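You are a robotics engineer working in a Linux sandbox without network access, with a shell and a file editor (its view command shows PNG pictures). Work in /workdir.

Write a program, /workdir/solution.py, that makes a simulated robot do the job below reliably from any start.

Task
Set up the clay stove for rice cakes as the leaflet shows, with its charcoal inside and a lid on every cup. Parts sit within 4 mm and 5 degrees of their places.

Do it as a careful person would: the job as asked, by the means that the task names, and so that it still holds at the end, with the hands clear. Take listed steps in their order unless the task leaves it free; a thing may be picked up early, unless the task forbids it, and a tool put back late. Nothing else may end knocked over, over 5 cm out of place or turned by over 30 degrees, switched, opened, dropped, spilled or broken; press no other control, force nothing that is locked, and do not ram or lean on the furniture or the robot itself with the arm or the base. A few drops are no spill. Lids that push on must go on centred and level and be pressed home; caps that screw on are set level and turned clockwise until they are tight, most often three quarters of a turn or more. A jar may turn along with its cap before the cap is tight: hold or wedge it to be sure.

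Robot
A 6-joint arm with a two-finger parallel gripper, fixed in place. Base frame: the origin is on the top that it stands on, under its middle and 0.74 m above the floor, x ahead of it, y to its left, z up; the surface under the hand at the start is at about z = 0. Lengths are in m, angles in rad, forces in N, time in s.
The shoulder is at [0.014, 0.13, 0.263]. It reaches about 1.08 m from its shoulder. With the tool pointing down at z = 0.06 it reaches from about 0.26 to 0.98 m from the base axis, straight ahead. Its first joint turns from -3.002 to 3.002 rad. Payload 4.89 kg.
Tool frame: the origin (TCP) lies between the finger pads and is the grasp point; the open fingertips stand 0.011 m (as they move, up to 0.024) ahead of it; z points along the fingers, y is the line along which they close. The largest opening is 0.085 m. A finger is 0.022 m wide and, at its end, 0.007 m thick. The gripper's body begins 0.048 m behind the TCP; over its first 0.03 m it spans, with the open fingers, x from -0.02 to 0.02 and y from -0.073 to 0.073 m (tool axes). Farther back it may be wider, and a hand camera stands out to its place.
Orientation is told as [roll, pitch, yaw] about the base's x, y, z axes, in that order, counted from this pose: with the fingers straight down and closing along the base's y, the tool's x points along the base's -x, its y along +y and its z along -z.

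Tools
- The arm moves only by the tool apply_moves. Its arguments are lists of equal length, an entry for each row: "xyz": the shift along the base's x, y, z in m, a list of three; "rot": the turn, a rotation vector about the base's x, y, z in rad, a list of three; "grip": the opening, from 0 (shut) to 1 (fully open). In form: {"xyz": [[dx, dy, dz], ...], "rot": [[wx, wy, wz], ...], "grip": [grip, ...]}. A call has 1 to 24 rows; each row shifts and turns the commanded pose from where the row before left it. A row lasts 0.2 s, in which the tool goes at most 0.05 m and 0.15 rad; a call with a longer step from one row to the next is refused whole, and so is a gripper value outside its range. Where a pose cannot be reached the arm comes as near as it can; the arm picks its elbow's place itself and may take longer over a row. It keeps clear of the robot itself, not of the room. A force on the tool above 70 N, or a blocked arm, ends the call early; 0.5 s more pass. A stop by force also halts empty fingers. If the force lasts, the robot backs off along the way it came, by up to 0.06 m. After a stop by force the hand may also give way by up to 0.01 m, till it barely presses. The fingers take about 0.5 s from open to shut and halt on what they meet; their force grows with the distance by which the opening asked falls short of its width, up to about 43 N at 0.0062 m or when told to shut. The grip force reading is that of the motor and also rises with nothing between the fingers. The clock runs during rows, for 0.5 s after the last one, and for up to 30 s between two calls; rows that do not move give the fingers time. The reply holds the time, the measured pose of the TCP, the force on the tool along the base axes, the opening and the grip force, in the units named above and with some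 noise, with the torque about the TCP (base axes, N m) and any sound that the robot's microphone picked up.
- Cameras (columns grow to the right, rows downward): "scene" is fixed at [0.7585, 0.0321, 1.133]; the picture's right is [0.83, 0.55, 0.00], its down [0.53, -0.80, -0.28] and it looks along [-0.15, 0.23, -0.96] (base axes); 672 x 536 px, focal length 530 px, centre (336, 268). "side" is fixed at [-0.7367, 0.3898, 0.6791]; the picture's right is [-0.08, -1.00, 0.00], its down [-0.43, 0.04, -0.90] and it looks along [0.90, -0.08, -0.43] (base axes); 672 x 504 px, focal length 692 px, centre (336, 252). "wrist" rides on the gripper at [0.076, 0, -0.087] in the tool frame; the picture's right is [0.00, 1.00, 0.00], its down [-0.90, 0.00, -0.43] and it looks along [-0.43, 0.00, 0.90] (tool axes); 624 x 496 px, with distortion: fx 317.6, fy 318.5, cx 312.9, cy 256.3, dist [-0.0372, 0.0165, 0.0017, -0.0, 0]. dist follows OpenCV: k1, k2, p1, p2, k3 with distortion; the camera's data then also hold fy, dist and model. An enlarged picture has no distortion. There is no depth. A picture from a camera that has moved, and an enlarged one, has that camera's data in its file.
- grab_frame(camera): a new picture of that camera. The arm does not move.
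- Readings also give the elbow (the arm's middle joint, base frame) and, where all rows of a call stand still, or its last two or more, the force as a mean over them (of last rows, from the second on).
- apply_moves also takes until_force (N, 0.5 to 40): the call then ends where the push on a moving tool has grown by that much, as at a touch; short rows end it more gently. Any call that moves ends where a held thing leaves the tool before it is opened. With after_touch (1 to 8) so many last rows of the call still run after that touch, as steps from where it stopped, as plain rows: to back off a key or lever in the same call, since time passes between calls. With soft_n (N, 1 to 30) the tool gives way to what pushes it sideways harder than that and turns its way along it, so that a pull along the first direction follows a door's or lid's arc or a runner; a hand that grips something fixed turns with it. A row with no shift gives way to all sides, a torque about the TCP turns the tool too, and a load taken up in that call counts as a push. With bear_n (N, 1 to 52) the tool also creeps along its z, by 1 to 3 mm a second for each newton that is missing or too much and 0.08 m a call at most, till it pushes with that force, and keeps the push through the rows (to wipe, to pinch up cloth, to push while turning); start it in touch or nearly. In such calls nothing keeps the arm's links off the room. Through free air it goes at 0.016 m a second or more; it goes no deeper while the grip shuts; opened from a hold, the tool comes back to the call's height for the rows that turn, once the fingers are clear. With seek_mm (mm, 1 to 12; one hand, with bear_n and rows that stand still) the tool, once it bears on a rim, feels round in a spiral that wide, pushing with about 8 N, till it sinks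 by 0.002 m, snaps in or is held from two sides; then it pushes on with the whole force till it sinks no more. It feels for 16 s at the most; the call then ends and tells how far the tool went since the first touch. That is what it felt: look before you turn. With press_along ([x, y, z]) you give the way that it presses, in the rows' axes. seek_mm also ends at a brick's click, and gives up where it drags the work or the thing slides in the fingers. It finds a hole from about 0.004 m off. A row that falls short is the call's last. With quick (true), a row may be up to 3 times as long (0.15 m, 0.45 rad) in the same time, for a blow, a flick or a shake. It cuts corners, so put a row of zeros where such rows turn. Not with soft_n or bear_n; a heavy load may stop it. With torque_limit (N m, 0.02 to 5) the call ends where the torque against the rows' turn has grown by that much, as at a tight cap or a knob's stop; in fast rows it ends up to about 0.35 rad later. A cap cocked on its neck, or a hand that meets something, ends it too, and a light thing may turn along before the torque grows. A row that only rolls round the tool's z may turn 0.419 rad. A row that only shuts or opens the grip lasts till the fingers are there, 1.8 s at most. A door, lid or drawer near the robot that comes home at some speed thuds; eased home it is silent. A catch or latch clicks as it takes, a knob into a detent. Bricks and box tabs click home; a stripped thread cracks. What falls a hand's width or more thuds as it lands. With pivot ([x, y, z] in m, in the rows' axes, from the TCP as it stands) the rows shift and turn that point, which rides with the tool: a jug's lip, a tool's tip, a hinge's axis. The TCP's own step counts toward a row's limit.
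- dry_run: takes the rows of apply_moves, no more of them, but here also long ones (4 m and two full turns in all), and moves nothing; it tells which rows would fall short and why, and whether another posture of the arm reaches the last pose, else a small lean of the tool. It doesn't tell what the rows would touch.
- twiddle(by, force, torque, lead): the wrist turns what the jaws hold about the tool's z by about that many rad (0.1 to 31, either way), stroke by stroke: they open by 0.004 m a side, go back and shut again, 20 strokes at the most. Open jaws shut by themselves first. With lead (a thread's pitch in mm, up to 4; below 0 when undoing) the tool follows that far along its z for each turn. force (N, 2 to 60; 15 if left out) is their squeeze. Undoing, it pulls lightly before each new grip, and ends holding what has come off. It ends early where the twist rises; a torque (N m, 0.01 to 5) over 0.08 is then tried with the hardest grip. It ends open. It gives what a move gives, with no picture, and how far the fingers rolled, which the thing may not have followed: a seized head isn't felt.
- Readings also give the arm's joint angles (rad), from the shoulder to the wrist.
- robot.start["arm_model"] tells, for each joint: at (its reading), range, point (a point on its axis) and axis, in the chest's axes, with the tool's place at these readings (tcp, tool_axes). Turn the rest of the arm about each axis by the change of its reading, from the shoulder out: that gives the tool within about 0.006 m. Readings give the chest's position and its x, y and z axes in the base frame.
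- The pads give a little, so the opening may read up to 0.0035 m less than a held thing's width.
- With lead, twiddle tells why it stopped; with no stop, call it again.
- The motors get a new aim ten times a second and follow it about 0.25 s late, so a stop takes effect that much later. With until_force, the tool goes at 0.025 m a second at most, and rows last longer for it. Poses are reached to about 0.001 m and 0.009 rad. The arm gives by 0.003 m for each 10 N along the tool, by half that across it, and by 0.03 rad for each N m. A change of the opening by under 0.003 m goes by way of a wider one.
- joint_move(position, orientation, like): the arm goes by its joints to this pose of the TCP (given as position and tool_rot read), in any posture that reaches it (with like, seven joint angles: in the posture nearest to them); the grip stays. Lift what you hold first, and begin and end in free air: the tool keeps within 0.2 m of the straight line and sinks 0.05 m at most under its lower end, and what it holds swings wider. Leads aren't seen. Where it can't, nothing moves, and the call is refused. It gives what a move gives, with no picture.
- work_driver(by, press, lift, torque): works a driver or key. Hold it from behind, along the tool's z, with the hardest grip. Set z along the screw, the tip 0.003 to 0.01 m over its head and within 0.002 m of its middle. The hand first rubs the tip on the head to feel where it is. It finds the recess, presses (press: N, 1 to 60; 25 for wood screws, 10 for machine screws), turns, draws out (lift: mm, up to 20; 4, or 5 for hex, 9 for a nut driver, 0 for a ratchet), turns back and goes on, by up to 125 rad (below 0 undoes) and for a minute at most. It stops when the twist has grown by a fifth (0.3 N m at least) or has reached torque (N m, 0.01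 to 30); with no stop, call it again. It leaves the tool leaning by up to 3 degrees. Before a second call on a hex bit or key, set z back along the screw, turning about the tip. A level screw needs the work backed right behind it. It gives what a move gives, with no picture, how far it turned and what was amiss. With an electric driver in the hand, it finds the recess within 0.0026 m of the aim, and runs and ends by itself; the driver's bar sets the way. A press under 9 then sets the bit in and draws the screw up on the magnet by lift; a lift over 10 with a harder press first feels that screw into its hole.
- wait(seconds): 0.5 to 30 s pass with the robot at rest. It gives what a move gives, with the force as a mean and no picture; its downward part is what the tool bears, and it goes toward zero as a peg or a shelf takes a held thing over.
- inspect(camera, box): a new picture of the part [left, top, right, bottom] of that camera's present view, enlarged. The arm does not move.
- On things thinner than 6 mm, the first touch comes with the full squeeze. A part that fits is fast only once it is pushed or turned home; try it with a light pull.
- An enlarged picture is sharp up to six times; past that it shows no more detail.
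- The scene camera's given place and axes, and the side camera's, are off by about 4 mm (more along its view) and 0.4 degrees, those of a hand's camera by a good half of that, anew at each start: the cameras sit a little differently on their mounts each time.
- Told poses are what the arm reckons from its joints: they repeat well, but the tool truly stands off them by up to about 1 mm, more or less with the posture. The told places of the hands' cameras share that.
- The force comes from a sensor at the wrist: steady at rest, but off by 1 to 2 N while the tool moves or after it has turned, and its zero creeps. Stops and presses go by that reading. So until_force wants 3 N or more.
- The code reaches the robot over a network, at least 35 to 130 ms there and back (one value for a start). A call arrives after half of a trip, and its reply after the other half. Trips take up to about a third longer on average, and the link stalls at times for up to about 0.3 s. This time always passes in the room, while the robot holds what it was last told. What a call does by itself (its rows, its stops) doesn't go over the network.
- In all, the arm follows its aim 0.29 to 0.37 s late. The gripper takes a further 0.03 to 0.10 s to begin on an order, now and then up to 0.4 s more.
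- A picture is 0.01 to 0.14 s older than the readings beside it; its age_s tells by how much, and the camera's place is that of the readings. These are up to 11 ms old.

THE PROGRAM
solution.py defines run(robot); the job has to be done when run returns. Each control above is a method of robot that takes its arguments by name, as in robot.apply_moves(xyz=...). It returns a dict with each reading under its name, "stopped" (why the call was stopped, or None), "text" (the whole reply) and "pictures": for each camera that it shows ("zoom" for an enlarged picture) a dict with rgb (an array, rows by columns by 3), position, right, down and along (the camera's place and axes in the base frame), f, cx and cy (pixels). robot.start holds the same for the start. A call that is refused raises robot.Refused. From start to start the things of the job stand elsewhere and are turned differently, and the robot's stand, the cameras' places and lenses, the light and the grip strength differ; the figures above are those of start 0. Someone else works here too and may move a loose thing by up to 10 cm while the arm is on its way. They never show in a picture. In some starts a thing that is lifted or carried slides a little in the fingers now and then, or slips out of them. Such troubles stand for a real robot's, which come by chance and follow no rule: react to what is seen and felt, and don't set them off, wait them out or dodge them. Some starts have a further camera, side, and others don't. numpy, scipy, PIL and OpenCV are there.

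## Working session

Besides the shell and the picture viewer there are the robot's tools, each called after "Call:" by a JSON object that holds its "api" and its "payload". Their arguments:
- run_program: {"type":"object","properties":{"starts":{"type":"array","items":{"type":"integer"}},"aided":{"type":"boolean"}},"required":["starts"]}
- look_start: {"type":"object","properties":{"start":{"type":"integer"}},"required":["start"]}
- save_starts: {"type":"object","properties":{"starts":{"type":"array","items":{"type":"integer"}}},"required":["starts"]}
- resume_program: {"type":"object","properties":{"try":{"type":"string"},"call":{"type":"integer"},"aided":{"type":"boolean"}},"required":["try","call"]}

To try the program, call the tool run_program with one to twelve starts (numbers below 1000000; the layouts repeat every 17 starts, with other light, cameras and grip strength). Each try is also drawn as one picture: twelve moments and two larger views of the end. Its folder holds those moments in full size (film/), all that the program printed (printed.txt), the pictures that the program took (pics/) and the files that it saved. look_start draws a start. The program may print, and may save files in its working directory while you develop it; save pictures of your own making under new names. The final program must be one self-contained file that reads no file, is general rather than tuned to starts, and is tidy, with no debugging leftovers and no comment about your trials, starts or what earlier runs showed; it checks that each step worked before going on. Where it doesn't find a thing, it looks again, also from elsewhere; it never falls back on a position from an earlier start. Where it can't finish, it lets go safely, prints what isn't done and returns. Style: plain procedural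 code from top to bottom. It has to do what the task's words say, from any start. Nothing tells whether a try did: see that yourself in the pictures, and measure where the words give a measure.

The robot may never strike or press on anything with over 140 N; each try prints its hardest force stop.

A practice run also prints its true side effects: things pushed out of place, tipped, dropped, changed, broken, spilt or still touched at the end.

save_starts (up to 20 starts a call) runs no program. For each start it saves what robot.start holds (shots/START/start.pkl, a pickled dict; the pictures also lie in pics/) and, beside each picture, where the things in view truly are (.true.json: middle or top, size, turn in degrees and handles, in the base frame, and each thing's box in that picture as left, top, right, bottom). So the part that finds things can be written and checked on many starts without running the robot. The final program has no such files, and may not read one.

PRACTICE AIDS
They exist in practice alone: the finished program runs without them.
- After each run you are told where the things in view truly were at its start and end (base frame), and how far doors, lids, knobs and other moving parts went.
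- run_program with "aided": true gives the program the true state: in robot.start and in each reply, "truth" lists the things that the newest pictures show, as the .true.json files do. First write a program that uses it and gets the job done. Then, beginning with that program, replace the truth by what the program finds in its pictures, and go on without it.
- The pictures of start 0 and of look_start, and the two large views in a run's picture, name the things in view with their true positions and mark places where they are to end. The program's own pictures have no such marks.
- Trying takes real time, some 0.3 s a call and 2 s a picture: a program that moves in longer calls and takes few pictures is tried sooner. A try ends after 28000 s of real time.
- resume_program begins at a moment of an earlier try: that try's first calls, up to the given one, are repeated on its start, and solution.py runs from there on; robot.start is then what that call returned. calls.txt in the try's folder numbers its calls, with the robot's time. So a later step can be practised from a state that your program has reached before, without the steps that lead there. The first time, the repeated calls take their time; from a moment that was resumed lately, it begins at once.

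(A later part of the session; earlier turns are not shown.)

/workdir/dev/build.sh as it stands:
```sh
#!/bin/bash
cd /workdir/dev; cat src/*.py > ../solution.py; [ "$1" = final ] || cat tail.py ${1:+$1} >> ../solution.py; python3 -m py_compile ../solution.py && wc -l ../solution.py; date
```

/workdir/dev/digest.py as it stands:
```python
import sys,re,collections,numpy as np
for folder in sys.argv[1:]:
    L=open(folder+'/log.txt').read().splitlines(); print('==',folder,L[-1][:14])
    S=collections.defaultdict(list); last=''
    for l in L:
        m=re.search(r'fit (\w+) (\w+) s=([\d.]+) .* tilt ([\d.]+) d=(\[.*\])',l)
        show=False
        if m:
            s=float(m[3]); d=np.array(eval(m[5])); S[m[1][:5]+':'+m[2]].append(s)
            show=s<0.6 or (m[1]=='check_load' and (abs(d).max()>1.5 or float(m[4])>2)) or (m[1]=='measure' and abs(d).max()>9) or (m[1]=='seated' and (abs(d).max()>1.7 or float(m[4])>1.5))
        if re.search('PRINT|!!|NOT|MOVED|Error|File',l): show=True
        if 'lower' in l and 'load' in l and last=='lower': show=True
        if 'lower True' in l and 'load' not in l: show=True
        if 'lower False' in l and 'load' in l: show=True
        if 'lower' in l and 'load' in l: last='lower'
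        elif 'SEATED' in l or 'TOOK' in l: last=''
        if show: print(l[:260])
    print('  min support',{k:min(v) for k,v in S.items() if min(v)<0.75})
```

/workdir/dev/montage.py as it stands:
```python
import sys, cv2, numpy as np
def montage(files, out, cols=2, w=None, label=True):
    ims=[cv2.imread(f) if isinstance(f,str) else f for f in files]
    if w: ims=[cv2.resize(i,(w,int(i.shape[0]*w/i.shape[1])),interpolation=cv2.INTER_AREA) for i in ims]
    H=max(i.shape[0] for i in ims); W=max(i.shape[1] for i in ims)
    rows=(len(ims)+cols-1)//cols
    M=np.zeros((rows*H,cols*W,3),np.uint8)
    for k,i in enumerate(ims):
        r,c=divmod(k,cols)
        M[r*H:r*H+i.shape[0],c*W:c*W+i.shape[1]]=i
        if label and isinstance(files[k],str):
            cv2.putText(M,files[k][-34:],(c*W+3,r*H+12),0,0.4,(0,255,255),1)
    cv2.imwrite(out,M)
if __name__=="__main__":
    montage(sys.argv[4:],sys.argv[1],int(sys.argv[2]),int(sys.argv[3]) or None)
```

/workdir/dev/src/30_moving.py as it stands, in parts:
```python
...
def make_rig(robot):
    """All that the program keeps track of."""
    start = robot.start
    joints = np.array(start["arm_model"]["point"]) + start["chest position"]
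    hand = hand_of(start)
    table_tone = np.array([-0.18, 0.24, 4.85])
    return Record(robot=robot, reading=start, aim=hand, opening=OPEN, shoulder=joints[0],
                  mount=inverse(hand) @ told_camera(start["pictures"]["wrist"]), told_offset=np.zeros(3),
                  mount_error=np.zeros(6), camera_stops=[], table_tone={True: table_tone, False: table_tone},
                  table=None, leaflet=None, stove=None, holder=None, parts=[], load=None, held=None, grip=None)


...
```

```bash
cd /workdir/dev && tail -22 src/30_moving.py; cat vt.py; sed -i 's/m\[1\]==.seated./m[1]=="check_seat"/' digest.py; sed -i 's/table=None, leaflet=None, stove=None, holder=None, parts=\[\], load=None, held=None, grip=None)/table=None, leaflet=None, stove=None, mouth=None, holder=None, parts=[],\n                  load=None, held=None, grip=None)/' src/30_moving.py; ./build.sh; ls /workdir /workdir/runs
```

```text
                   clearance(rig, hand_balls((hand + before(hand)) / 2, gap), tubes, from_above=False),
                   clearance(rig, hand_balls(before(hand), gap), tubes), (bulk[:, 2] - bulk[:, 3]).min())
        if room > MM and all(arm_balls(rig, pose)[1] for pose in (before(hand), raised(hand, 0.06))):
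            rated.append((cost + (max(0, 0.014 - room) / 0.007) ** 2, hand))
    for _, hand in sorted(rated, key=lambda option: option[0])[:30]:
        if in_reach(rig, before(hand), hand, raised(hand, 0.06)):
            return hand
    raise Trouble("no clear pose of the hand is in reach")


def hover(rig, point, height, turn=0.0):
    """Brings the wrist camera to look at the point past the stove, with the TCP about that high above it.

    The turn is that of the hand from the arm's direction.
    """
    yaw, tubes, options = bearing(rig, point)[1] + turn, obstacles(rig), []
    for extra, lean, rise in product(range(-180, 180, 30), (0, 12, -12, 24, -24, 36, -36), (0, 0.08, 0.16)):
        hand = frame(point, yaw + extra * DEG, lean * DEG) @ frame((0.01, 0, height + rise)) @ FINGERS_DOWN
        sight = point + np.outer(np.arange(0.07, 0.2, 0.01), unit((hand @ rig.mount)[:3, 3] - point))
        hidden = max(0, 0.02 - clearance(rig, as_balls(sight), tubes, from_above=False))
        options.append((abs(extra) / 60 + abs(lean) / 20 + 12 * rise + 200 * hidden, hand))
    travel(rig, choose(rig, options, OPEN, lambda hand: hand), OPEN)
import glob,pickle,json,time,sys
exec(''.join(open(f).read() for f in sorted(glob.glob('/workdir/dev/src/*.py'))))
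sys.path.insert(0,'/workdir/dev')
from montage import montage
np.set_printoptions(precision=2,suppress=True,linewidth=200)
def overlay(view,shape,pose,txt=''):
    im=(255*(view.rgb[:,:,::-1]/255)**0.75).astype(np.uint8).copy()
    pts,n=outline(view,shape,pose)
    if len(pts):
        P=carried(pose,pts); d=edge_distances(view,P,n)
        for u,k in zip(project(view,P),d): cv2.circle(im,(int(round(u[0]*8)),int(round(u[1]*8))),10,(255,255,0) if k<2.1 else (255,0,255),-1,cv2.LINE_AA,3)
    cv2.putText(im,txt,(3,16),0,0.55,(0,255,255),1); return im
def desc(p): return f"{np.round(p[:3,3]*1000,1)} yaw {yaw_of(p)/DEG:.1f} tilt {tilt_of(p)/DEG:.1f}"
def load_run(folder):
    """rig + list of (call, view) of a run's pictures"""
    from PIL import Image
    start=pickle.load(open(folder+'/start.pkl','rb')); calls=pickle.load(open(folder+'/calls.pkl','rb'))
    rig=make_rig(Record(start=start)); files=sorted(f for f in glob.glob(folder+'/pics/*.png') if '/000_' not in f)
    out=[];k=0
    for i,(n,a,r) in enumerate(calls):
        if 'position' in r: rig.reading=r
        for c,p in r.get('pictures',{}).items():
            p=dict(p); p['rgb']=np.array(Image.open(files[k]).convert('RGB')); out.append((i+1,c,p,rig.reading,files[k])); k+=1
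    return rig,out
def load_fits(folder,want=lambda f:True,name='fits'):
    from PIL import Image
    files=sorted((f for f in glob.glob(folder+'/pics/*.png') if '/000_' not in f),key=lambda f:int(f.split('/')[-1].split('_')[0]))
    out=[];cache={}
    for f in pickle.load(open(folder+f'/{name}.pkl','rb')):
        if not want(f): continue
        vs=[]
        for v in f.get('views') or [f['view']]:
            n=v['n']
            if n not in cache: cache[n]=Record(rgb=np.array(Image.open(files[n]).convert('RGB'),np.float32),edges=None,colours=None,**v)
            vs.append(cache[n])
        f['views']=vs; f['view']=vs[0]; f['run']=folder.split('/')[-1]; out.append(f)
    return out
def outline_idx(view,shape,pose):
    rows = posed(shape, pose)
    points, along, one, other = (rows[:, k:k + 3] for k in (0, 3, 6, 9))
    sight = unit(view.camera[:3, 3] - points)
    first, second = (one * sight).sum(1) > 0.03, (other * sight).sum(1) > 0.03
    side = unit(np.cross(along, sight))
    side *= np.sign((side * (one + other)).sum(1))[:, None]
    off=np.where((first != second)[:, None], side, unit(one + other))
    return points + rows[:, 12:13] * off, off
1583 ../solution.py
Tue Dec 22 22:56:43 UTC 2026
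/workdir:
__pycache__
dev
pics
runs
shots
solution.py
start0

/workdir/runs:
002_start0
003_start0
004_start0
005_start0
007_start0
008_start0
009_start1
009_start2
009_start3
009_start4
009_start6
009_start9
010_start10
010_start11
010_start12
010_start13
010_start14
010_start15
010_start16
010_start17
010_start18
010_start5
010_start7
010_start8
```

Call:
{"api": "run_program", "payload": {"starts": [19,20,21,22]}}

```text
start 19: the program ran to its end; ended at 487 s after 368 calls; force stops 0; side effects: none; picture: runs/011_start19/film.png
truly, at the start (base frame, m): clay stove middle [0.542, 0.261, 0.07], turned -3.0 degrees; fire grate middle [0.129, 0.207, 0.012], turned -4.0 degrees; charcoal briquette middle [0.267, 0.204, 0.023], turned 1.0 degrees; cup plate middle [0.263, 0.365, 0.006], turned 2.0 degrees; clay cup middle [0.72, 0.195, 0.012], turned 0.0 degrees; clay lid middle [0.724, 0.373, 0.016], turned 2.0 degrees; clay cup middle [0.807, 0.09, 0.012], turned 41.0 degrees; clay lid middle [0.81, 0.375, 0.016], turned 25.0 degrees; clay cup middle [0.941, 0.19, 0.012], turned 56.0 degrees; clay lid middle [0.9, 0.375, 0.016], turned 50.0 degrees; clay cup middle [0.72, 0.285, 0.012], turned 120.0 degrees; clay lid middle [0.705, 0.465, 0.016], turned 68.0 degrees; clay cup middle [0.81, 0.285, 0.012], turned 160.0 degrees; clay lid middle [0.798, 0.468, 0.016], turned 81.0 degrees; clay cup middle [0.797, 0.189, 0.012], turned -173.0 degrees; clay lid middle [0.838, 0.555, 0.016], turned 96.0 degrees
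truly, at the end (base frame, m): clay stove middle [0.542, 0.261, 0.07], turned -3.0 degrees; fire grate middle [0.543, 0.276, 0.062], turned -3.0 degrees; charcoal briquette middle [0.542, 0.276, 0.083], turned 2.0 degrees; cup plate middle [0.544, 0.276, 0.131], turned -3.0 degrees; clay cup middle [0.544, 0.277, 0.134], turned 0.0 degrees; clay lid middle [0.544, 0.278, 0.156], turned 2.0 degrees; clay cup middle [0.611, 0.25, 0.134], turned 40.0 degrees; clay lid middle [0.611, 0.25, 0.156], turned 25.0 degrees; clay cup middle [0.474, 0.258, 0.134], turned 56.0 degrees; clay lid middle [0.505, 0.336, 0.156], turned 50.0 degrees; clay cup middle [0.539, 0.205, 0.134], turned 120.0 degrees; clay lid middle [0.539, 0.205, 0.156], turned 68.0 degrees; clay cup middle [0.505, 0.337, 0.134], turned 130.0 degrees; clay lid middle [0.59, 0.333, 0.156], turned 81.0 degrees; clay cup middle [0.589, 0.332, 0.134], turned -173.0 degrees; clay lid middle [0.474, 0.259, 0.156], turned 96.0 degrees
The stove is set up.

start 20: the program ran to its end; ended at 298 s after 144 calls; force stops 0; side effects: none; picture: runs/011_start20/film.png
truly, at the start (base frame, m): clay stove middle [0.524, 0.349, 0.07], turned 0.0 degrees; fire grate middle [0.126, 0.225, 0.012], turned -33.0 degrees; charcoal briquette middle [0.329, 0.158, 0.023], turned -36.0 degrees; cup plate middle [0.235, 0.38, 0.006], turned 11.0 degrees; clay cup middle [0.709, 0.173, 0.012], turned -8.0 degrees; clay lid middle [0.708, 0.377, 0.016], turned -3.0 degrees; clay cup middle [0.805, 0.18, 0.012], turned 50.0 degrees; clay lid middle [0.81, 0.375, 0.016], turned 25.0 degrees; clay cup middle [0.951, 0.193, 0.012], turned 60.0 degrees; clay lid middle [0.9, 0.375, 0.016], turned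 50.0 degrees; clay cup middle [0.697, 0.268, 0.012], turned 117.0 degrees; clay lid middle [0.699, 0.468, 0.016], turned 75.0 degrees; clay cup middle [0.802, 0.282, 0.012], turned 161.0 degrees; clay lid middle [0.81, 0.49, 0.016], turned 95.0 degrees; clay cup middle [0.923, 0.285, 0.012], turned -171.0 degrees; clay lid middle [0.921, 0.491, 0.016], turned 146.0 degrees
truly, at the end (base frame, m): clay stove middle [0.524, 0.349, 0.07], turned 0.0 degrees; fire grate middle [0.524, 0.365, 0.062], turned -35.0 degrees; charcoal briquette middle [0.524, 0.366, 0.083], turned -36.0 degrees; cup plate middle [0.235, 0.38, 0.006], turned 11.0 degrees; clay cup middle [0.709, 0.173, 0.012], turned -8.0 degrees; clay lid middle [0.708, 0.377, 0.016], turned -3.0 degrees; clay cup middle [0.805, 0.18, 0.012], turned 50.0 degrees; clay lid middle [0.81, 0.375, 0.016], turned 25.0 degrees; clay cup middle [0.951, 0.193, 0.012], turned 60.0 degrees; clay lid middle [0.9, 0.375, 0.016], turned 50.0 degrees; clay cup middle [0.697, 0.268, 0.012], turned 117.0 degrees; clay lid middle [0.699, 0.468, 0.016], turned 75.0 degrees; clay cup middle [0.802, 0.282, 0.012], turned 161.0 degrees; clay lid middle [0.81, 0.49, 0.016], turned 95.0 degrees; clay cup middle [0.923, 0.285, 0.012], turned -171.0 degrees; clay lid middle [0.921, 0.491, 0.016], turned 146.0 degrees
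Stopping: the stove's mouth is not where it was.
Not in place: the door, the cup plate, cup 1, cup 2, cup 3, cup 4, cup 5, cup 6, lid 1, lid 2, lid 3, lid 4, lid 5, lid 6.

start 21: the program ran to its end; ended at 395 s after 212 calls; force stops 0; side effects: none; picture: runs/011_start21/film.png
truly, at the start (base frame, m): clay stove middle [0.531, 0.333, 0.07], turned -2.0 degrees; fire grate middle [0.101, 0.215, 0.012], turned -11.0 degrees; charcoal briquette middle [0.34, 0.138, 0.023], turned -8.0 degrees; cup plate middle [0.252, 0.363, 0.006], turned 4.0 degrees; clay cup middle [0.629, 0.084, 0.012], turned 21.0 degrees; clay lid middle [0.72, 0.375, 0.016], turned 0.0 degrees; clay cup middle [0.73, 0.123, 0.012], turned 17.0 degrees; clay lid middle [0.81, 0.375, 0.016], turned 25.0 degrees; clay cup middle [0.873, 0.173, 0.012], turned 96.0 degrees; clay lid middle [0.9, 0.375, 0.016], turned 50.0 degrees; clay cup middle [0.715, 0.225, 0.012], turned 110.0 degrees; clay lid middle [0.715, 0.469, 0.016], turned 75.0 degrees; clay cup middle [0.809, 0.279, 0.012], turned 155.0 degrees; clay lid middle [0.81, 0.465, 0.016], turned 100.0 degrees; clay cup middle [0.928, 0.288, 0.012], turned 171.0 degrees; clay lid middle [0.837, 0.575, 0.016], turned 122.0 degrees
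truly, at the end (base frame, m): clay stove middle [0.531, 0.333, 0.07], turned -2.0 degrees; fire grate middle [0.532, 0.348, 0.062], turned -9.0 degrees; charcoal briquette middle [0.532, 0.348, 0.083], turned -7.0 degrees; cup plate middle [0.252, 0.363, 0.006], turned 4.0 degrees; clay cup middle [0.629, 0.084, 0.012], turned 21.0 degrees; clay lid middle [0.72, 0.375, 0.016], turned 0.0 degrees; clay cup middle [0.73, 0.123, 0.012], turned 17.0 degrees; clay lid middle [0.81, 0.375, 0.016], turned 25.0 degrees; clay cup middle [0.873, 0.173, 0.012], turned 96.0 degrees; clay lid middle [0.9, 0.375, 0.016], turned 50.0 degrees; clay cup middle [0.715, 0.225, 0.012], turned 110.0 degrees; clay lid middle [0.715, 0.469, 0.016], turned 75.0 degrees; clay cup middle [0.809, 0.279, 0.012], turned 155.0 degrees; clay lid middle [0.81, 0.465, 0.016], turned 100.0 degrees; clay cup middle [0.928, 0.288, 0.012], turned 171.0 degrees; clay lid middle [0.837, 0.575, 0.016], turned 122.0 degrees
Stopping: the stove's mouth is not where it was.
Not in place: the door, the cup plate, cup 1, cup 2, cup 3, cup 4, cup 5, cup 6, lid 1, lid 2, lid 3, lid 4, lid 5, lid 6.

start 22: the program ran to its end; ended at 492 s after 349 calls; force stops 0; side effects: none; picture: runs/011_start22/film.png
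truly, at the start (base frame, m): clay stove middle [0.534, 0.324, 0.07], turned 2.0 degrees; fire grate middle [0.144, 0.198, 0.012], turned 18.0 degrees; charcoal briquette middle [0.337, 0.092, 0.023], turned -20.0 degrees; cup plate middle [0.194, 0.395, 0.006], turned -4.0 degrees; clay cup middle [0.618, 0.132, 0.012], turned -5.0 degrees; clay lid middle [0.72, 0.375, 0.016], turned 0.0 degrees; clay cup middle [0.776, 0.117, 0.012], turned 34.0 degrees; clay lid middle [0.81, 0.375, 0.016], turned 25.0 degrees; clay cup middle [0.937, 0.167, 0.012], turned 110.0 degrees; clay lid middle [0.9, 0.375, 0.016], turned 50.0 degrees; clay cup middle [0.718, 0.255, 0.012], turned 116.0 degrees; clay lid middle [0.722, 0.464, 0.016], turned 82.0 degrees; clay cup middle [0.81, 0.285, 0.012], turned 160.0 degrees; clay lid middle [0.813, 0.463, 0.016], turned 95.0 degrees; clay cup middle [0.911, 0.279, 0.012], turned -154.0 degrees; clay lid middle [0.905, 0.521, 0.016], turned 91.0 degrees
truly, at the end (base frame, m): clay stove middle [0.534, 0.324, 0.07], turned 2.0 degrees; fire grate middle [0.534, 0.339, 0.062], turned 32.0 degrees; charcoal briquette middle [0.533, 0.34, 0.083], turned -23.0 degrees; cup plate middle [0.533, 0.339, 0.131], turned 2.0 degrees; clay cup middle [0.533, 0.339, 0.134], turned -5.0 degrees; clay lid middle [0.533, 0.34, 0.156], turned 0.0 degrees; clay cup middle [0.602, 0.32, 0.134], turned 34.0 degrees; clay lid middle [0.602, 0.32, 0.156], turned 25.0 degrees; clay cup middle [0.489, 0.396, 0.134], turned 100.0 degrees; clay lid middle [0.49, 0.396, 0.156], turned 50.0 degrees; clay cup middle [0.536, 0.267, 0.134], turned 136.0 degrees; clay lid middle [0.536, 0.268, 0.156], turned 82.0 degrees; clay cup middle [0.573, 0.399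, 0.134], turned 159.0 degrees; clay lid middle [0.574, 0.399, 0.156], turned 95.0 degrees; clay cup middle [0.465, 0.314, 0.134], turned -154.0 degrees; clay lid middle [0.465, 0.315, 0.156], turned 91.0 degrees
The stove is set up.
```

```bash
cd /workdir && python3 dev/digest.py runs/011*; ls runs/011_start20/*mouth* runs/011_start21/*mouth*; python3 dev/montage.py /tmp/m.png 2 624 $(ls runs/011_start20/*mouth* | head -2) $(ls runs/011_start21/*mouth* | head -1) runs/011_start22/*mouth*; grep -n "def measure_mouth" -A16 dev/src_v1/*.py; grep -n "STOVE_MOUTH =" -A10 dev/src_v1/*.py
```

```text
== runs/011_start19 [368 487.4] cp
[70 110.4]   fit measure CHARCOAL s=1.00 [266.7, 203.2, -0.1] yaw 0.0 tilt 0.0 d=[-6.3, 9.2, -0.1]
[368 487.4] PRINT The stove is set up.
  min support {}
== runs/011_start20 [144 297.6] cp
[82 140.3]   fit measure_mouth STOVE_MOUTH s=0.00 [521.5, 368.1, 0.0] yaw 143.1 tilt 0.0 d=[-2.3, 2.9, 0.0]
[82 140.3] PRINT Trouble with the door: the stove's mouth is not where it was.
[92 165.2]   fit measure_mouth STOVE_MOUTH s=0.00 [527.8, 363.5, 0.0] yaw 145.8 tilt 0.0 d=[4.0, -1.8, 0.0]
[92 165.2] PRINT Trouble with the door: the stove's mouth is not where it was.
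[102 190.0]   fit measure_mouth STOVE_MOUTH s=0.00 [524.9, 364.5, 0.0] yaw 145.3 tilt 0.0 d=[1.0, -0.9, 0.0]
[102 190.0] PRINT Trouble with the door: the stove's mouth is not where it was.
[112 214.9]   fit measure_mouth STOVE_MOUTH s=0.00 [521.5, 368.3, 0.0] yaw 143.1 tilt 0.0 d=[-2.3, 3.1, 0.0]
[112 214.9] PRINT Trouble with the door: the stove's mouth is not where it was.
[122 239.5]   fit measure_mouth STOVE_MOUTH s=0.00 [522.2, 367.9, 0.0] yaw 143.4 tilt 0.0 d=[-1.7, 2.6, 0.0]
[122 239.5] PRINT Trouble with the door: the stove's mouth is not where it was.
[132 264.2]   fit measure_mouth STOVE_MOUTH s=0.00 [525.8, 364.1, 0.0] yaw 145.9 tilt 0.0 d=[1.9, -1.3, 0.0]
[132 264.2] PRINT Trouble with the door: the stove's mouth is not where it was.
[142 288.8]   fit measure_mouth STOVE_MOUTH s=0.00 [521.9, 368.0, 0.0] yaw 143.0 tilt 0.0 d=[-2.0, 2.8, 0.0]
[142 288.8] PRINT Trouble with the door: the stove's mouth is not where it was.
[142 288.8] PRINT Stopping: the stove's mouth is not where it was.
[144 297.6] PRINT Not in place: the door, the cup plate, cup 1, cup 2, cup 3, cup 4, cup 5, cup 6, lid 1, lid 2, lid 3, lid 4, lid 5, lid 6.
  min support {'measu:STOVE_MOUTH': 0.0}
== runs/011_start21 [212 395.1] cp
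[54 90.0] PRINT Trouble with the grate: the grate has been moved.
[54 90.0]   fit measure GRATE s=0.14 [91.6, 232.5, -1.5] yaw -9.8 tilt 0.0 d=[-9.3, 17.5, -1.5]
[105 161.3]   fit check_seat CHARCOAL s=0.77 [533.6, 349.1, 56.5] yaw 141.9 tilt 2.3 d=[1.7, 1.8, -3.3]
[105 161.3] NOT SEATED the charcoal [-0.2, -2.5, -3.3] yaw 0.0 tilt 2.3
[105 161.3] PRINT Trouble with the charcoal: it does not sit right.
[121 187.0]   fit check_load CHARCOAL s=0.87 [529.7, 346.3, 94.5] yaw 141.8 tilt 1.2 d=[-1.8, -1.1, 1.9]
[126 194.0]   fit check_seat CHARCOAL s=0.76 [535.6, 347.9, 56.0] yaw 141.8 tilt 2.6 d=[3.7, 0.6, -3.8]
[126 194.0] NOT SEATED the charcoal [-2.6, -2.8, -3.8] yaw -0.0 tilt 2.6
[126 194.0] PRINT Trouble with the charcoal: it does not sit right.
[143 223.8]   fit check_load CHARCOAL s=0.92 [529.5, 347.8, 94.1] yaw 141.8 tilt 1.7 d=[-1.8, 0.8, 1.0]
[150 236.6]   fit measure_mouth STOVE_MOUTH s=0.00 [534.2, 345.2, 0.0] yaw 142.7 tilt 0.0 d=[2.2, -2.5, 0.0]
[150 236.6] PRINT Trouble with the door: the stove's mouth is not where it was.
[160 261.6]   fit measure_mouth STOVE_MOUTH s=0.00 [533.7, 346.8, 0.0] yaw 142.1 tilt 0.0 d=[1.6, -1.0, 0.0]
[160 261.6] PRINT Trouble with the door: the stove's mouth is not where it was.
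[170 286.6]   fit measure_mouth STOVE_MOUTH s=0.00 [531.7, 347.9, 0.0] yaw 141.4 tilt 0.0 d=[-0.5, 0.2, 0.0]
[170 286.6] PRINT Trouble with the door: the stove's mouth is not where it was.
[180 311.6]   fit measure_mouth STOVE_MOUTH s=0.00 [529.5, 350.2, 0.0] yaw 139.9 tilt 0.0 d=[-2.7, 2.4, 0.0]
[180 311.6] PRINT Trouble with the door: the stove's mouth is not where it was.
[190 336.6]   fit measure_mouth STOVE_MOUTH s=0.00 [529.3, 350.5, 0.0] yaw 140.0 tilt 0.0 d=[-3.0, 2.7, 0.0]
[190 336.6] PRINT Trouble with the door: the stove's mouth is not where it was.
[200 361.4]   fit measure_mouth STOVE_MOUTH s=0.00 [535.4, 346.1, 0.0] yaw 143.7 tilt 0.0 d=[3.2, -1.6, 0.0]
[200 361.4] PRINT Trouble with the door: the stove's mouth is not where it was.
[210 386.3]   fit measure_mouth STOVE_MOUTH s=0.00 [531.2, 349.8, 0.0] yaw 140.9 tilt 0.0 d=[-1.1, 2.0, 0.0]
[210 386.3] PRINT Trouble with the door: the stove's mouth is not where it was.
[210 386.3] PRINT Stopping: the stove's mouth is not where it was.
[212 395.1] PRINT Not in place: the door, the cup plate, cup 1, cup 2, cup 3, cup 4, cup 5, cup 6, lid 1, lid 2, lid 3, lid 4, lid 5, lid 6.
  min support {'measu:GRATE': 0.14, 'measu:STOVE_MOUTH': 0.0}
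== runs/011_start22 [349 491.8] cp
[349 491.8] PRINT The stove is set up.
  min support {}
runs/011_start20/f082_measure_mouth_STOVE_MOUTH.jpg
runs/011_start20/f092_measure_mouth_STOVE_MOUTH.jpg
runs/011_start20/f102_measure_mouth_STOVE_MOUTH.jpg
runs/011_start20/f112_measure_mouth_STOVE_MOUTH.jpg
runs/011_start20/f122_measure_mouth_STOVE_MOUTH.jpg
runs/011_start20/f132_measure_mouth_STOVE_MOUTH.jpg
runs/011_start20/f142_measure_mouth_STOVE_MOUTH.jpg
runs/011_start21/f150_measure_mouth_STOVE_MOUTH.jpg
runs/011_start21/f160_measure_mouth_STOVE_MOUTH.jpg
runs/011_start21/f170_measure_mouth_STOVE_MOUTH.jpg
runs/011_start21/f180_measure_mouth_STOVE_MOUTH.jpg
runs/011_start21/f190_measure_mouth_STOVE_MOUTH.jpg
runs/011_start21/f200_measure_mouth_STOVE_MOUTH.jpg
runs/011_start21/f210_measure_mouth_STOVE_MOUTH.jpg
dev/src_v1/40_finding.py:221:def measure_mouth(rig):
dev/src_v1/40_finding.py-222-    """The stove's pose as its mouth tells it, seen from where the hand will bring the door."""
dev/src_v1/40_finding.py-223-    slot = carried(rig.stove, (0, -0.134, 0.052))
dev/src_v1/40_finding.py-224-    travel(rig, rig.stove @ frame((0, -0.15, 0.15), 90 * DEG) @ FINGERS_DOWN, OPEN)
dev/src_v1/40_finding.py-225-    pose, backing = fit(look_at(rig, slot, 0.055), STOVE_MOUTH, rig.stove, spans_of(4, yaw=2),
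dev/src_v1/40_finding.py-226-                        frame(slot, yaw_of(rig.stove)))
dev/src_v1/40_finding.py-227-    if backing < 0.55:
dev/src_v1/40_finding.py-228-        raise Trouble("the stove's mouth is not where it was")
dev/src_v1/40_finding.py-229-    return pose
dev/src_v1/10_shapes.py:141:STOVE_MOUTH = np.vstack([
dev/src_v1/10_shapes.py-142-    block((26, -147, 12), (41, -138.8, 52), 0.5, sides=False),
dev/src_v1/10_shapes.py-143-    block((-41, -147, 12), (-26, -138.8, 52), 0.5, sides=False),
dev/src_v1/10_shapes.py-144-    line((-41, -129.4, 52), (41, -129.4, 52), (0, -1, 0), UP),
dev/src_v1/10_shapes.py-145-    *[line((32.2 * s, -138.8, 52), (32.2 * s, -129.4, 52), (-s, 0, 0), UP) for s in (-1, 1)],
dev/src_v1/10_shapes.py-146-    *[line((40.5 * s, -138, 51.5), (40.5 * s, -112, 51.5), (s, 0, 0), UP, 0.5) for s in (-1, 1)],
dev/src_v1/10_shapes.py-147-    line((-40, -146.5, 0.5), (40, -146.5, 0.5), (0, -1, 0), -UP, 0.5)])
dev/src_v1/10_shapes.py-148-GRATE = np.vstack([
dev/src_v1/10_shapes.py-149-    ring(65.5, 9.6, 90, 0, count=72), ring(65.5, 0, 0, -90, count=72),
dev/src_v1/10_shapes.py-150-    ring(29, 24, 90, 0), ring(23.5, 22, 135, 180), ring(7, 9.6, 90, 180, count=12),
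dev/src_v1/10_shapes.py-151-    *[ring(6, 9.6, 90, 180, at, count=10) for at in circle_of(12, 48)]])
```

View /tmp/m.png

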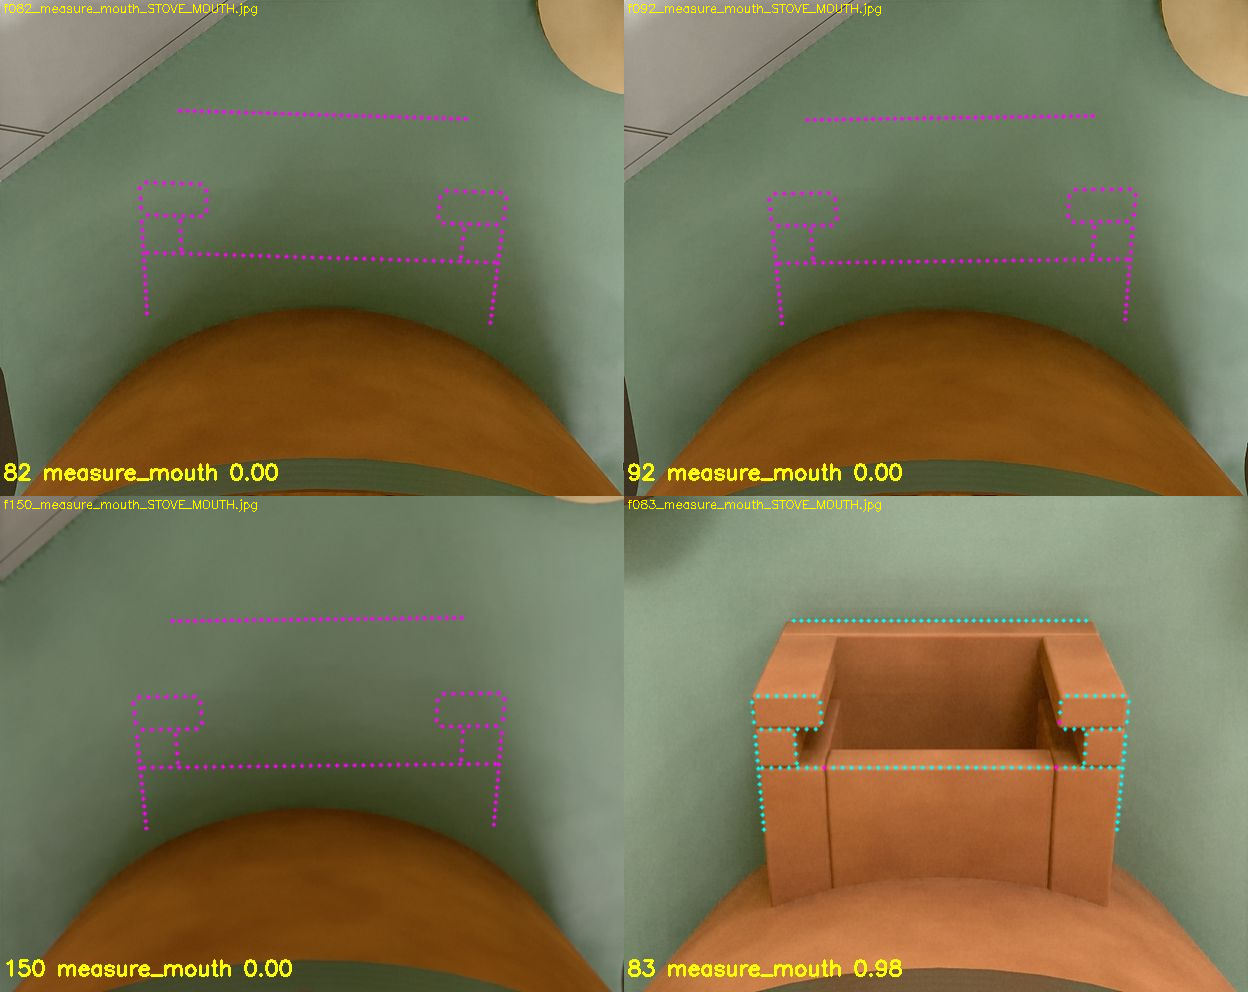

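```bash
cd /workdir/dev && grep -n "def mouth_yaw" -A14 src_v1/*.py; grep -n "def sweep" -A10 src_v1/*.py; head -12 ../runs/011_start20/log.txt | cut -c1-250; head -3 ../runs/011_start21/log.txt | cut -c1-250; for r in ../runs/010*; do head -1 $r/log.txt; done
```

```text
src_v1/40_finding.py:45:def mouth_yaw(rig, views, xy):
src_v1/40_finding.py-46-    """The stove's yaw, roughly: where its mouth is, every view shows clay."""
src_v1/40_finding.py-47-    mouth = np.array([(x, y, 50) for x in (-36, -18, 0, 18, 36) for y in (-125, -142)]) * MM
src_v1/40_finding.py-48-    yaws = np.arange(-180, 180) * DEG
src_v1/40_finding.py-49-    points = np.array([carried(frame((*xy, 0), yaw), mouth) for yaw in yaws])
src_v1/40_finding.py-50-    shown = np.array([in_sight(view, points) for view in views])
src_v1/40_finding.py-51-    clay = np.array([sample(sum(colour_masks(rig, view)[name] for name in ("clay", "brown")).clip(0, 1),
src_v1/40_finding.py-52-                            project(view, points)) for view in views])
src_v1/40_finding.py-53-    return yaws[((clay * shown).sum((0, 2)) / (shown.sum((0, 2)) + 1)).argmax()]
src_v1/40_finding.py-54-
src_v1/40_finding.py-55-
src_v1/40_finding.py-56-def find_leaflet(rig, views):
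src_v1/40_finding.py-57-    """The middle of the leaflet's lower edge, with y pointing to its back; None if it is not seen."""
src_v1/40_finding.py-58-    layers = [from_above(rig, view, 0)[0] for view in views]
src_v1/40_finding.py-59-    green = np.max([layer["table"] for layer in layers], 0) > 0.5
src_v1/40_finding.py:22:def sweep(rig, stagger=0.0):
src_v1/40_finding.py-23-    """Yields wrist views from high above all of the table that the arm reaches."""
src_v1/40_finding.py-24-    for distance, step, lean in ((0.36, 32, 12), (0.53, -21, 0), (0.72, 19, 0)):
src_v1/40_finding.py-25-        for direction in (np.arange(-6, 7) + stagger) * step * DEG:
src_v1/40_finding.py-26-            xy = rig.shoulder[:2] + distance * np.array([np.cos(direction), np.sin(direction)])
src_v1/40_finding.py-27-            if abs(direction) < 2.4 and inside_table(rig, xy) > 0.1:
src_v1/40_finding.py-28-                travel(rig, frame((*xy, 0.34), direction, lean * DEG) @ FINGERS_DOWN, OPEN)
src_v1/40_finding.py-29-                yield look(rig)
src_v1/40_finding.py-30-
src_v1/40_finding.py-31-
src_v1/40_finding.py-32-def list_things(rig, views):
[21 26.9] stove [513.0, 368.0, 0.0] yaw 139.0 tilt 0.0 leaflet [549.0, 527.0, 0.0] yaw 0.0 tilt 0.0
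[21 26.9] [('grate', 126, 227), ('charcoal', 327, 164), ('door', 480, 128), ('plate', 228, 380), ('cup', 696, 269), ('cup', 801, 284), ('cup', 708, 176), ('cup', 918, 290), ('cup', 948, 197), ('cup', 804, 182), ('lid', 708, 377), ('lid', 696, 470), (
[25 41.5]   fit measure PLATE s=0.97 [231.9, 383.7, -4.9] yaw 10.7 tilt 0.0 d=[3.9, 3.7, -4.9]
[33 60.2]   fit calibrate PLATE s=0.96 [236.7, 381.5, -5.2] yaw 10.7 tilt 0.4 d=[4.8, -2.2, -5.2]
[33 60.2]   fit calibrate PLATE s=0.96 [234.3, 383.1, -5.1] yaw 10.7 tilt 0.4 d=[2.4, -0.5, -5.1]
[33 60.2]   fit calibrate PLATE s=0.96 [232.8, 382.0, -5.3] yaw 10.7 tilt 0.3 d=[0.9, -1.7, -5.3]
[33 60.2]   fit calibrate PLATE s=0.97 [232.3, 379.5, -5.2] yaw 10.7 tilt 0.1 d=[0.3, -4.2, -5.2]
[33 60.2] calib [-1.37  0.7   0.  ] [-1.08  0.59 -5.38 -0.46 -2.05 -3.4 ]
[40 75.7]   fit measure_stove STOVE_RIM s=0.86 [523.8, 365.3, -0.2] yaw 144.6 tilt 0.0 d=[10.8, -2.7, -0.2]
[44 81.2]   fit measure GRATE s=1.00 [124.8, 225.4, -0.2] yaw -2.7 tilt 0.0 d=[-1.2, -1.6, -0.2]
[48 84.5]   fit measure GRATE s=1.00 [125.0, 225.1, -0.4] yaw -2.7 tilt 0.0 d=[0.2, -0.2, -0.4]
[50 89.7]   lower False [126.0, 229.7, 32.6] ypr [77.1, 16.9, -0.2]  F[0.0, -0.5, -0.4] gap 0.072 ff 0.1
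[21 26.7] stove [531.0, 344.0, 0.0] yaw 144.0 tilt 0.0 leaflet [552.0, 524.0, 0.0] yaw 0.0 tilt 0.0
[21 26.7] [('grate', 102, 218), ('charcoal', 339, 140), ('door', 471, 83), ('plate', 249, 362), ('cup', 714, 224), ('cup', 807, 278), ('cup', 873, 173), ('cup', 927, 290), ('cup', 627, 86), ('cup', 729, 125), ('lid', 714, 467), ('lid', 807, 461), ('l
[25 41.5]   fit measure PLATE s=0.94 [251.6, 364.0, -2.0] yaw 4.0 tilt 0.0 d=[2.6, 2.0, -2.0]
[23 27.6] stove [531.0, 302.0, 0.0] yaw 2.0 tilt 0.0 leaflet [552.0, 524.0, 0.0] yaw 0.0 tilt 0.0
[25 29.5] stove [537.0, 329.0, 0.0] yaw -2.0 tilt 0.0 leaflet [549.0, 521.0, 0.0] yaw 0.0 tilt 0.0
[21 24.3] stove [543.0, 296.0, 0.0] yaw 1.0 tilt 0.0 leaflet [553.5, 530.0, 0.0] yaw 0.0 tilt 0.0
[21 23.9] stove [534.0, 329.0, 0.0] yaw -1.0 tilt 0.0 leaflet [554.3, 527.0, 0.0] yaw 0.0 tilt 0.0
[21 24.8] stove [543.0, 308.0, 0.0] yaw 4.0 tilt 0.0 leaflet [555.4, 524.0, 0.0] yaw 0.0 tilt 0.0
[21 27.5] stove [537.0, 365.0, 0.0] yaw 5.0 tilt 0.0 leaflet [553.5, 530.0, 0.0] yaw 0.0 tilt 0.0
[21 26.6] stove [525.0, 299.0, 0.0] yaw 5.0 tilt 0.0 leaflet [549.1, 528.2, 0.0] yaw 0.5 tilt 0.0
[23 28.5] stove [525.0, 350.0, 0.0] yaw -1.0 tilt 0.0 leaflet [553.5, 521.0, 0.0] yaw 0.0 tilt 0.0
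[21 25.5] stove [525.0, 308.0, 0.0] yaw 1.0 tilt 0.0 leaflet [552.7, 527.0, 0.0] yaw 0.0 tilt 0.0
[21 24.6] stove [528.0, 338.0, 0.0] yaw 3.0 tilt 0.0 leaflet [547.5, 527.0, 0.0] yaw 0.0 tilt 0.0
[21 26.0] stove [537.0, 266.0, 0.0] yaw 0.0 tilt 0.0 leaflet [553.5, 524.0, 0.0] yaw 0.0 tilt 0.0
[21 28.8] stove [516.0, 347.0, 0.0] yaw 5.0 tilt 0.0 leaflet [555.0, 521.0, 0.0] yaw 0.0 tilt 0.0
```

```bash
cd /workdir && grep -h "check_seat CHAR" runs/011*/log.txt; grep -h "seated CHAR" runs/0{09,10}*/log.txt;  python3 dev/montage.py /tmp/m.png 3 500 runs/011*/*check_seat_CHAR*; grep -n "def seated" -A16 dev/src_v1/*.py
```

```text
[86 133.2]   fit check_seat CHARCOAL s=0.94 [542.3, 275.6, 60.0] yaw -3.1 tilt 0.3 d=[-0.4, -0.1, 0.2]
[79 132.1]   fit check_seat CHARCOAL s=0.88 [524.1, 366.0, 59.8] yaw 144.8 tilt 0.5 d=[0.5, 0.1, -0.0]
[105 161.3]   fit check_seat CHARCOAL s=0.77 [533.6, 349.1, 56.5] yaw 141.9 tilt 2.3 d=[1.7, 1.8, -3.3]
[126 194.0]   fit check_seat CHARCOAL s=0.76 [535.6, 347.9, 56.0] yaw 141.8 tilt 2.6 d=[3.7, 0.6, -3.8]
[148 230.8]   fit check_seat CHARCOAL s=0.80 [531.8, 347.8, 60.1] yaw 141.8 tilt 0.5 d=[-0.1, 0.5, 0.3]
[81 133.2]   fit check_seat CHARCOAL s=0.85 [534.7, 339.9, 58.8] yaw 1.9 tilt 0.7 d=[0.7, 0.5, -1.0]
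[81 117.7]   fit seated CHARCOAL s=0.90 [526.1, 309.8, 59.7] yaw 1.5 tilt 0.3 d=[0.2, 0.3, -0.0]
[76 123.5]   fit seated CHARCOAL s=0.93 [544.9, 275.8, 60.1] yaw -3.6 tilt 1.1 d=[-0.3, -0.3, 0.5]
[87 127.7]   fit seated CHARCOAL s=0.91 [524.9, 364.5, 59.9] yaw 0.7 tilt 0.3 d=[0.5, 0.3, 0.3]
[73 113.9]   fit seated CHARCOAL s=0.88 [531.8, 347.3, 59.7] yaw -2.2 tilt 0.0 d=[0.7, 0.0, 0.2]
[94 153.5]   fit seated CHARCOAL s=0.90 [518.3, 345.0, 59.8] yaw 0.6 tilt 0.3 d=[0.3, -0.0, 0.2]
[98 153.1]   fit seated CHARCOAL s=0.96 [541.3, 301.8, 59.6] yaw -3.6 tilt 1.3 d=[0.2, 0.5, -0.0]
[80 132.6]   fit seated CHARCOAL s=0.90 [533.0, 303.9, 60.1] yaw 2.2 tilt 0.8 d=[-0.5, -0.1, 0.5]
[86 136.9]   fit seated CHARCOAL s=0.94 [539.2, 335.3, 60.3] yaw -1.4 tilt 0.8 d=[-0.4, 0.2, 0.8]
[78 125.9]   fit seated CHARCOAL s=0.93 [542.5, 295.7, 59.1] yaw 0.2 tilt 0.7 d=[1.0, 0.1, -0.4]
[94 137.9]   fit seated CHARCOAL s=0.94 [532.3, 334.4, 60.4] yaw 0.3 tilt 1.2 d=[-0.7, -0.0, 0.5]
[78 124.3]   fit seated CHARCOAL s=0.97 [541.7, 310.9, 59.4] yaw 2.8 tilt 0.2 d=[-0.2, -0.4, -0.1]
[94 153.6]   fit seated CHARCOAL s=0.88 [537.3, 362.1, 59.1] yaw 4.6 tilt 0.4 d=[0.6, -0.2, -0.4]
[82 135.9]   fit seated CHARCOAL s=0.88 [528.1, 297.8, 59.3] yaw 4.1 tilt 0.2 d=[0.3, 0.4, -0.3]
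[80 133.7]   fit seated CHARCOAL s=0.88 [527.6, 354.5, 59.2] yaw 2.2 tilt 0.9 d=[0.4, 0.6, -0.4]
[82 130.2]   fit seated CHARCOAL s=0.90 [526.2, 309.1, 60.1] yaw 0.6 tilt 0.4 d=[0.1, -0.4, 0.4]
[82 131.5]   fit seated CHARCOAL s=0.87 [532.8, 339.4, 59.3] yaw 2.6 tilt 0.4 d=[0.6, 0.1, -0.3]
[82 135.8]   fit seated CHARCOAL s=0.88 [536.5, 268.9, 59.7] yaw 0.0 tilt 0.8 d=[0.6, 1.0, -0.1]
[82 136.4]   fit seated CHARCOAL s=0.93 [520.8, 348.5, 58.9] yaw 2.3 tilt 0.5 d=[0.9, -0.3, -0.5]
dev/src_v1/50_steps.py:151:def seated(rig, part, target):
dev/src_v1/50_steps.py-152-    """Measures the part where it was put and tells whether it sits in its place."""
dev/src_v1/50_steps.py-153-    kind = KINDS[part.kind]
dev/src_v1/50_steps.py-154-    view = look_at(rig, carried(target, (0, 0, kind.height * MM * 0.7)), (kind.radius + 16) * MM)
dev/src_v1/50_steps.py-155-    pose, backing = fit(view, DOOR_IN_SLOT if part.kind == "door" else kind.shape, target,
dev/src_v1/50_steps.py-156-                        spans_of(5, 4, 2 if part.kind == "door" else 6, 6 if kind.ways else 0))
dev/src_v1/50_steps.py-157-    part.pose, part.measured = (pose, True) if backing > 0.5 else (target, False)
dev/src_v1/50_steps.py-158-    twist = abs(wrapped(yaw_of(pose) - yaw_of(target))) if kind.ways else 0
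dev/src_v1/50_steps.py-159-    return part.measured and np.linalg.norm(pose[:3, 3] - target[:3, 3]) < 0.003 and max(tilt_of(pose), twist) < 3.5 * DEG
dev/src_v1/50_steps.py-160-
dev/src_v1/50_steps.py-161-
dev/src_v1/50_steps.py-162-def recover(rig):
dev/src_v1/50_steps.py-163-    """After a mishap: frees the hand, setting down what it still holds."""
dev/src_v1/50_steps.py-164-    if rig.load and holding(rig):
dev/src_v1/50_steps.py-165-        park(rig)
dev/src_v1/50_steps.py-166-    elif rig.load:
dev/src_v1/50_steps.py-167-        rig.load.pose, rig.load.measured = frame((*(rig.aim @ rig.held)[:2, 3], 0)), False
```

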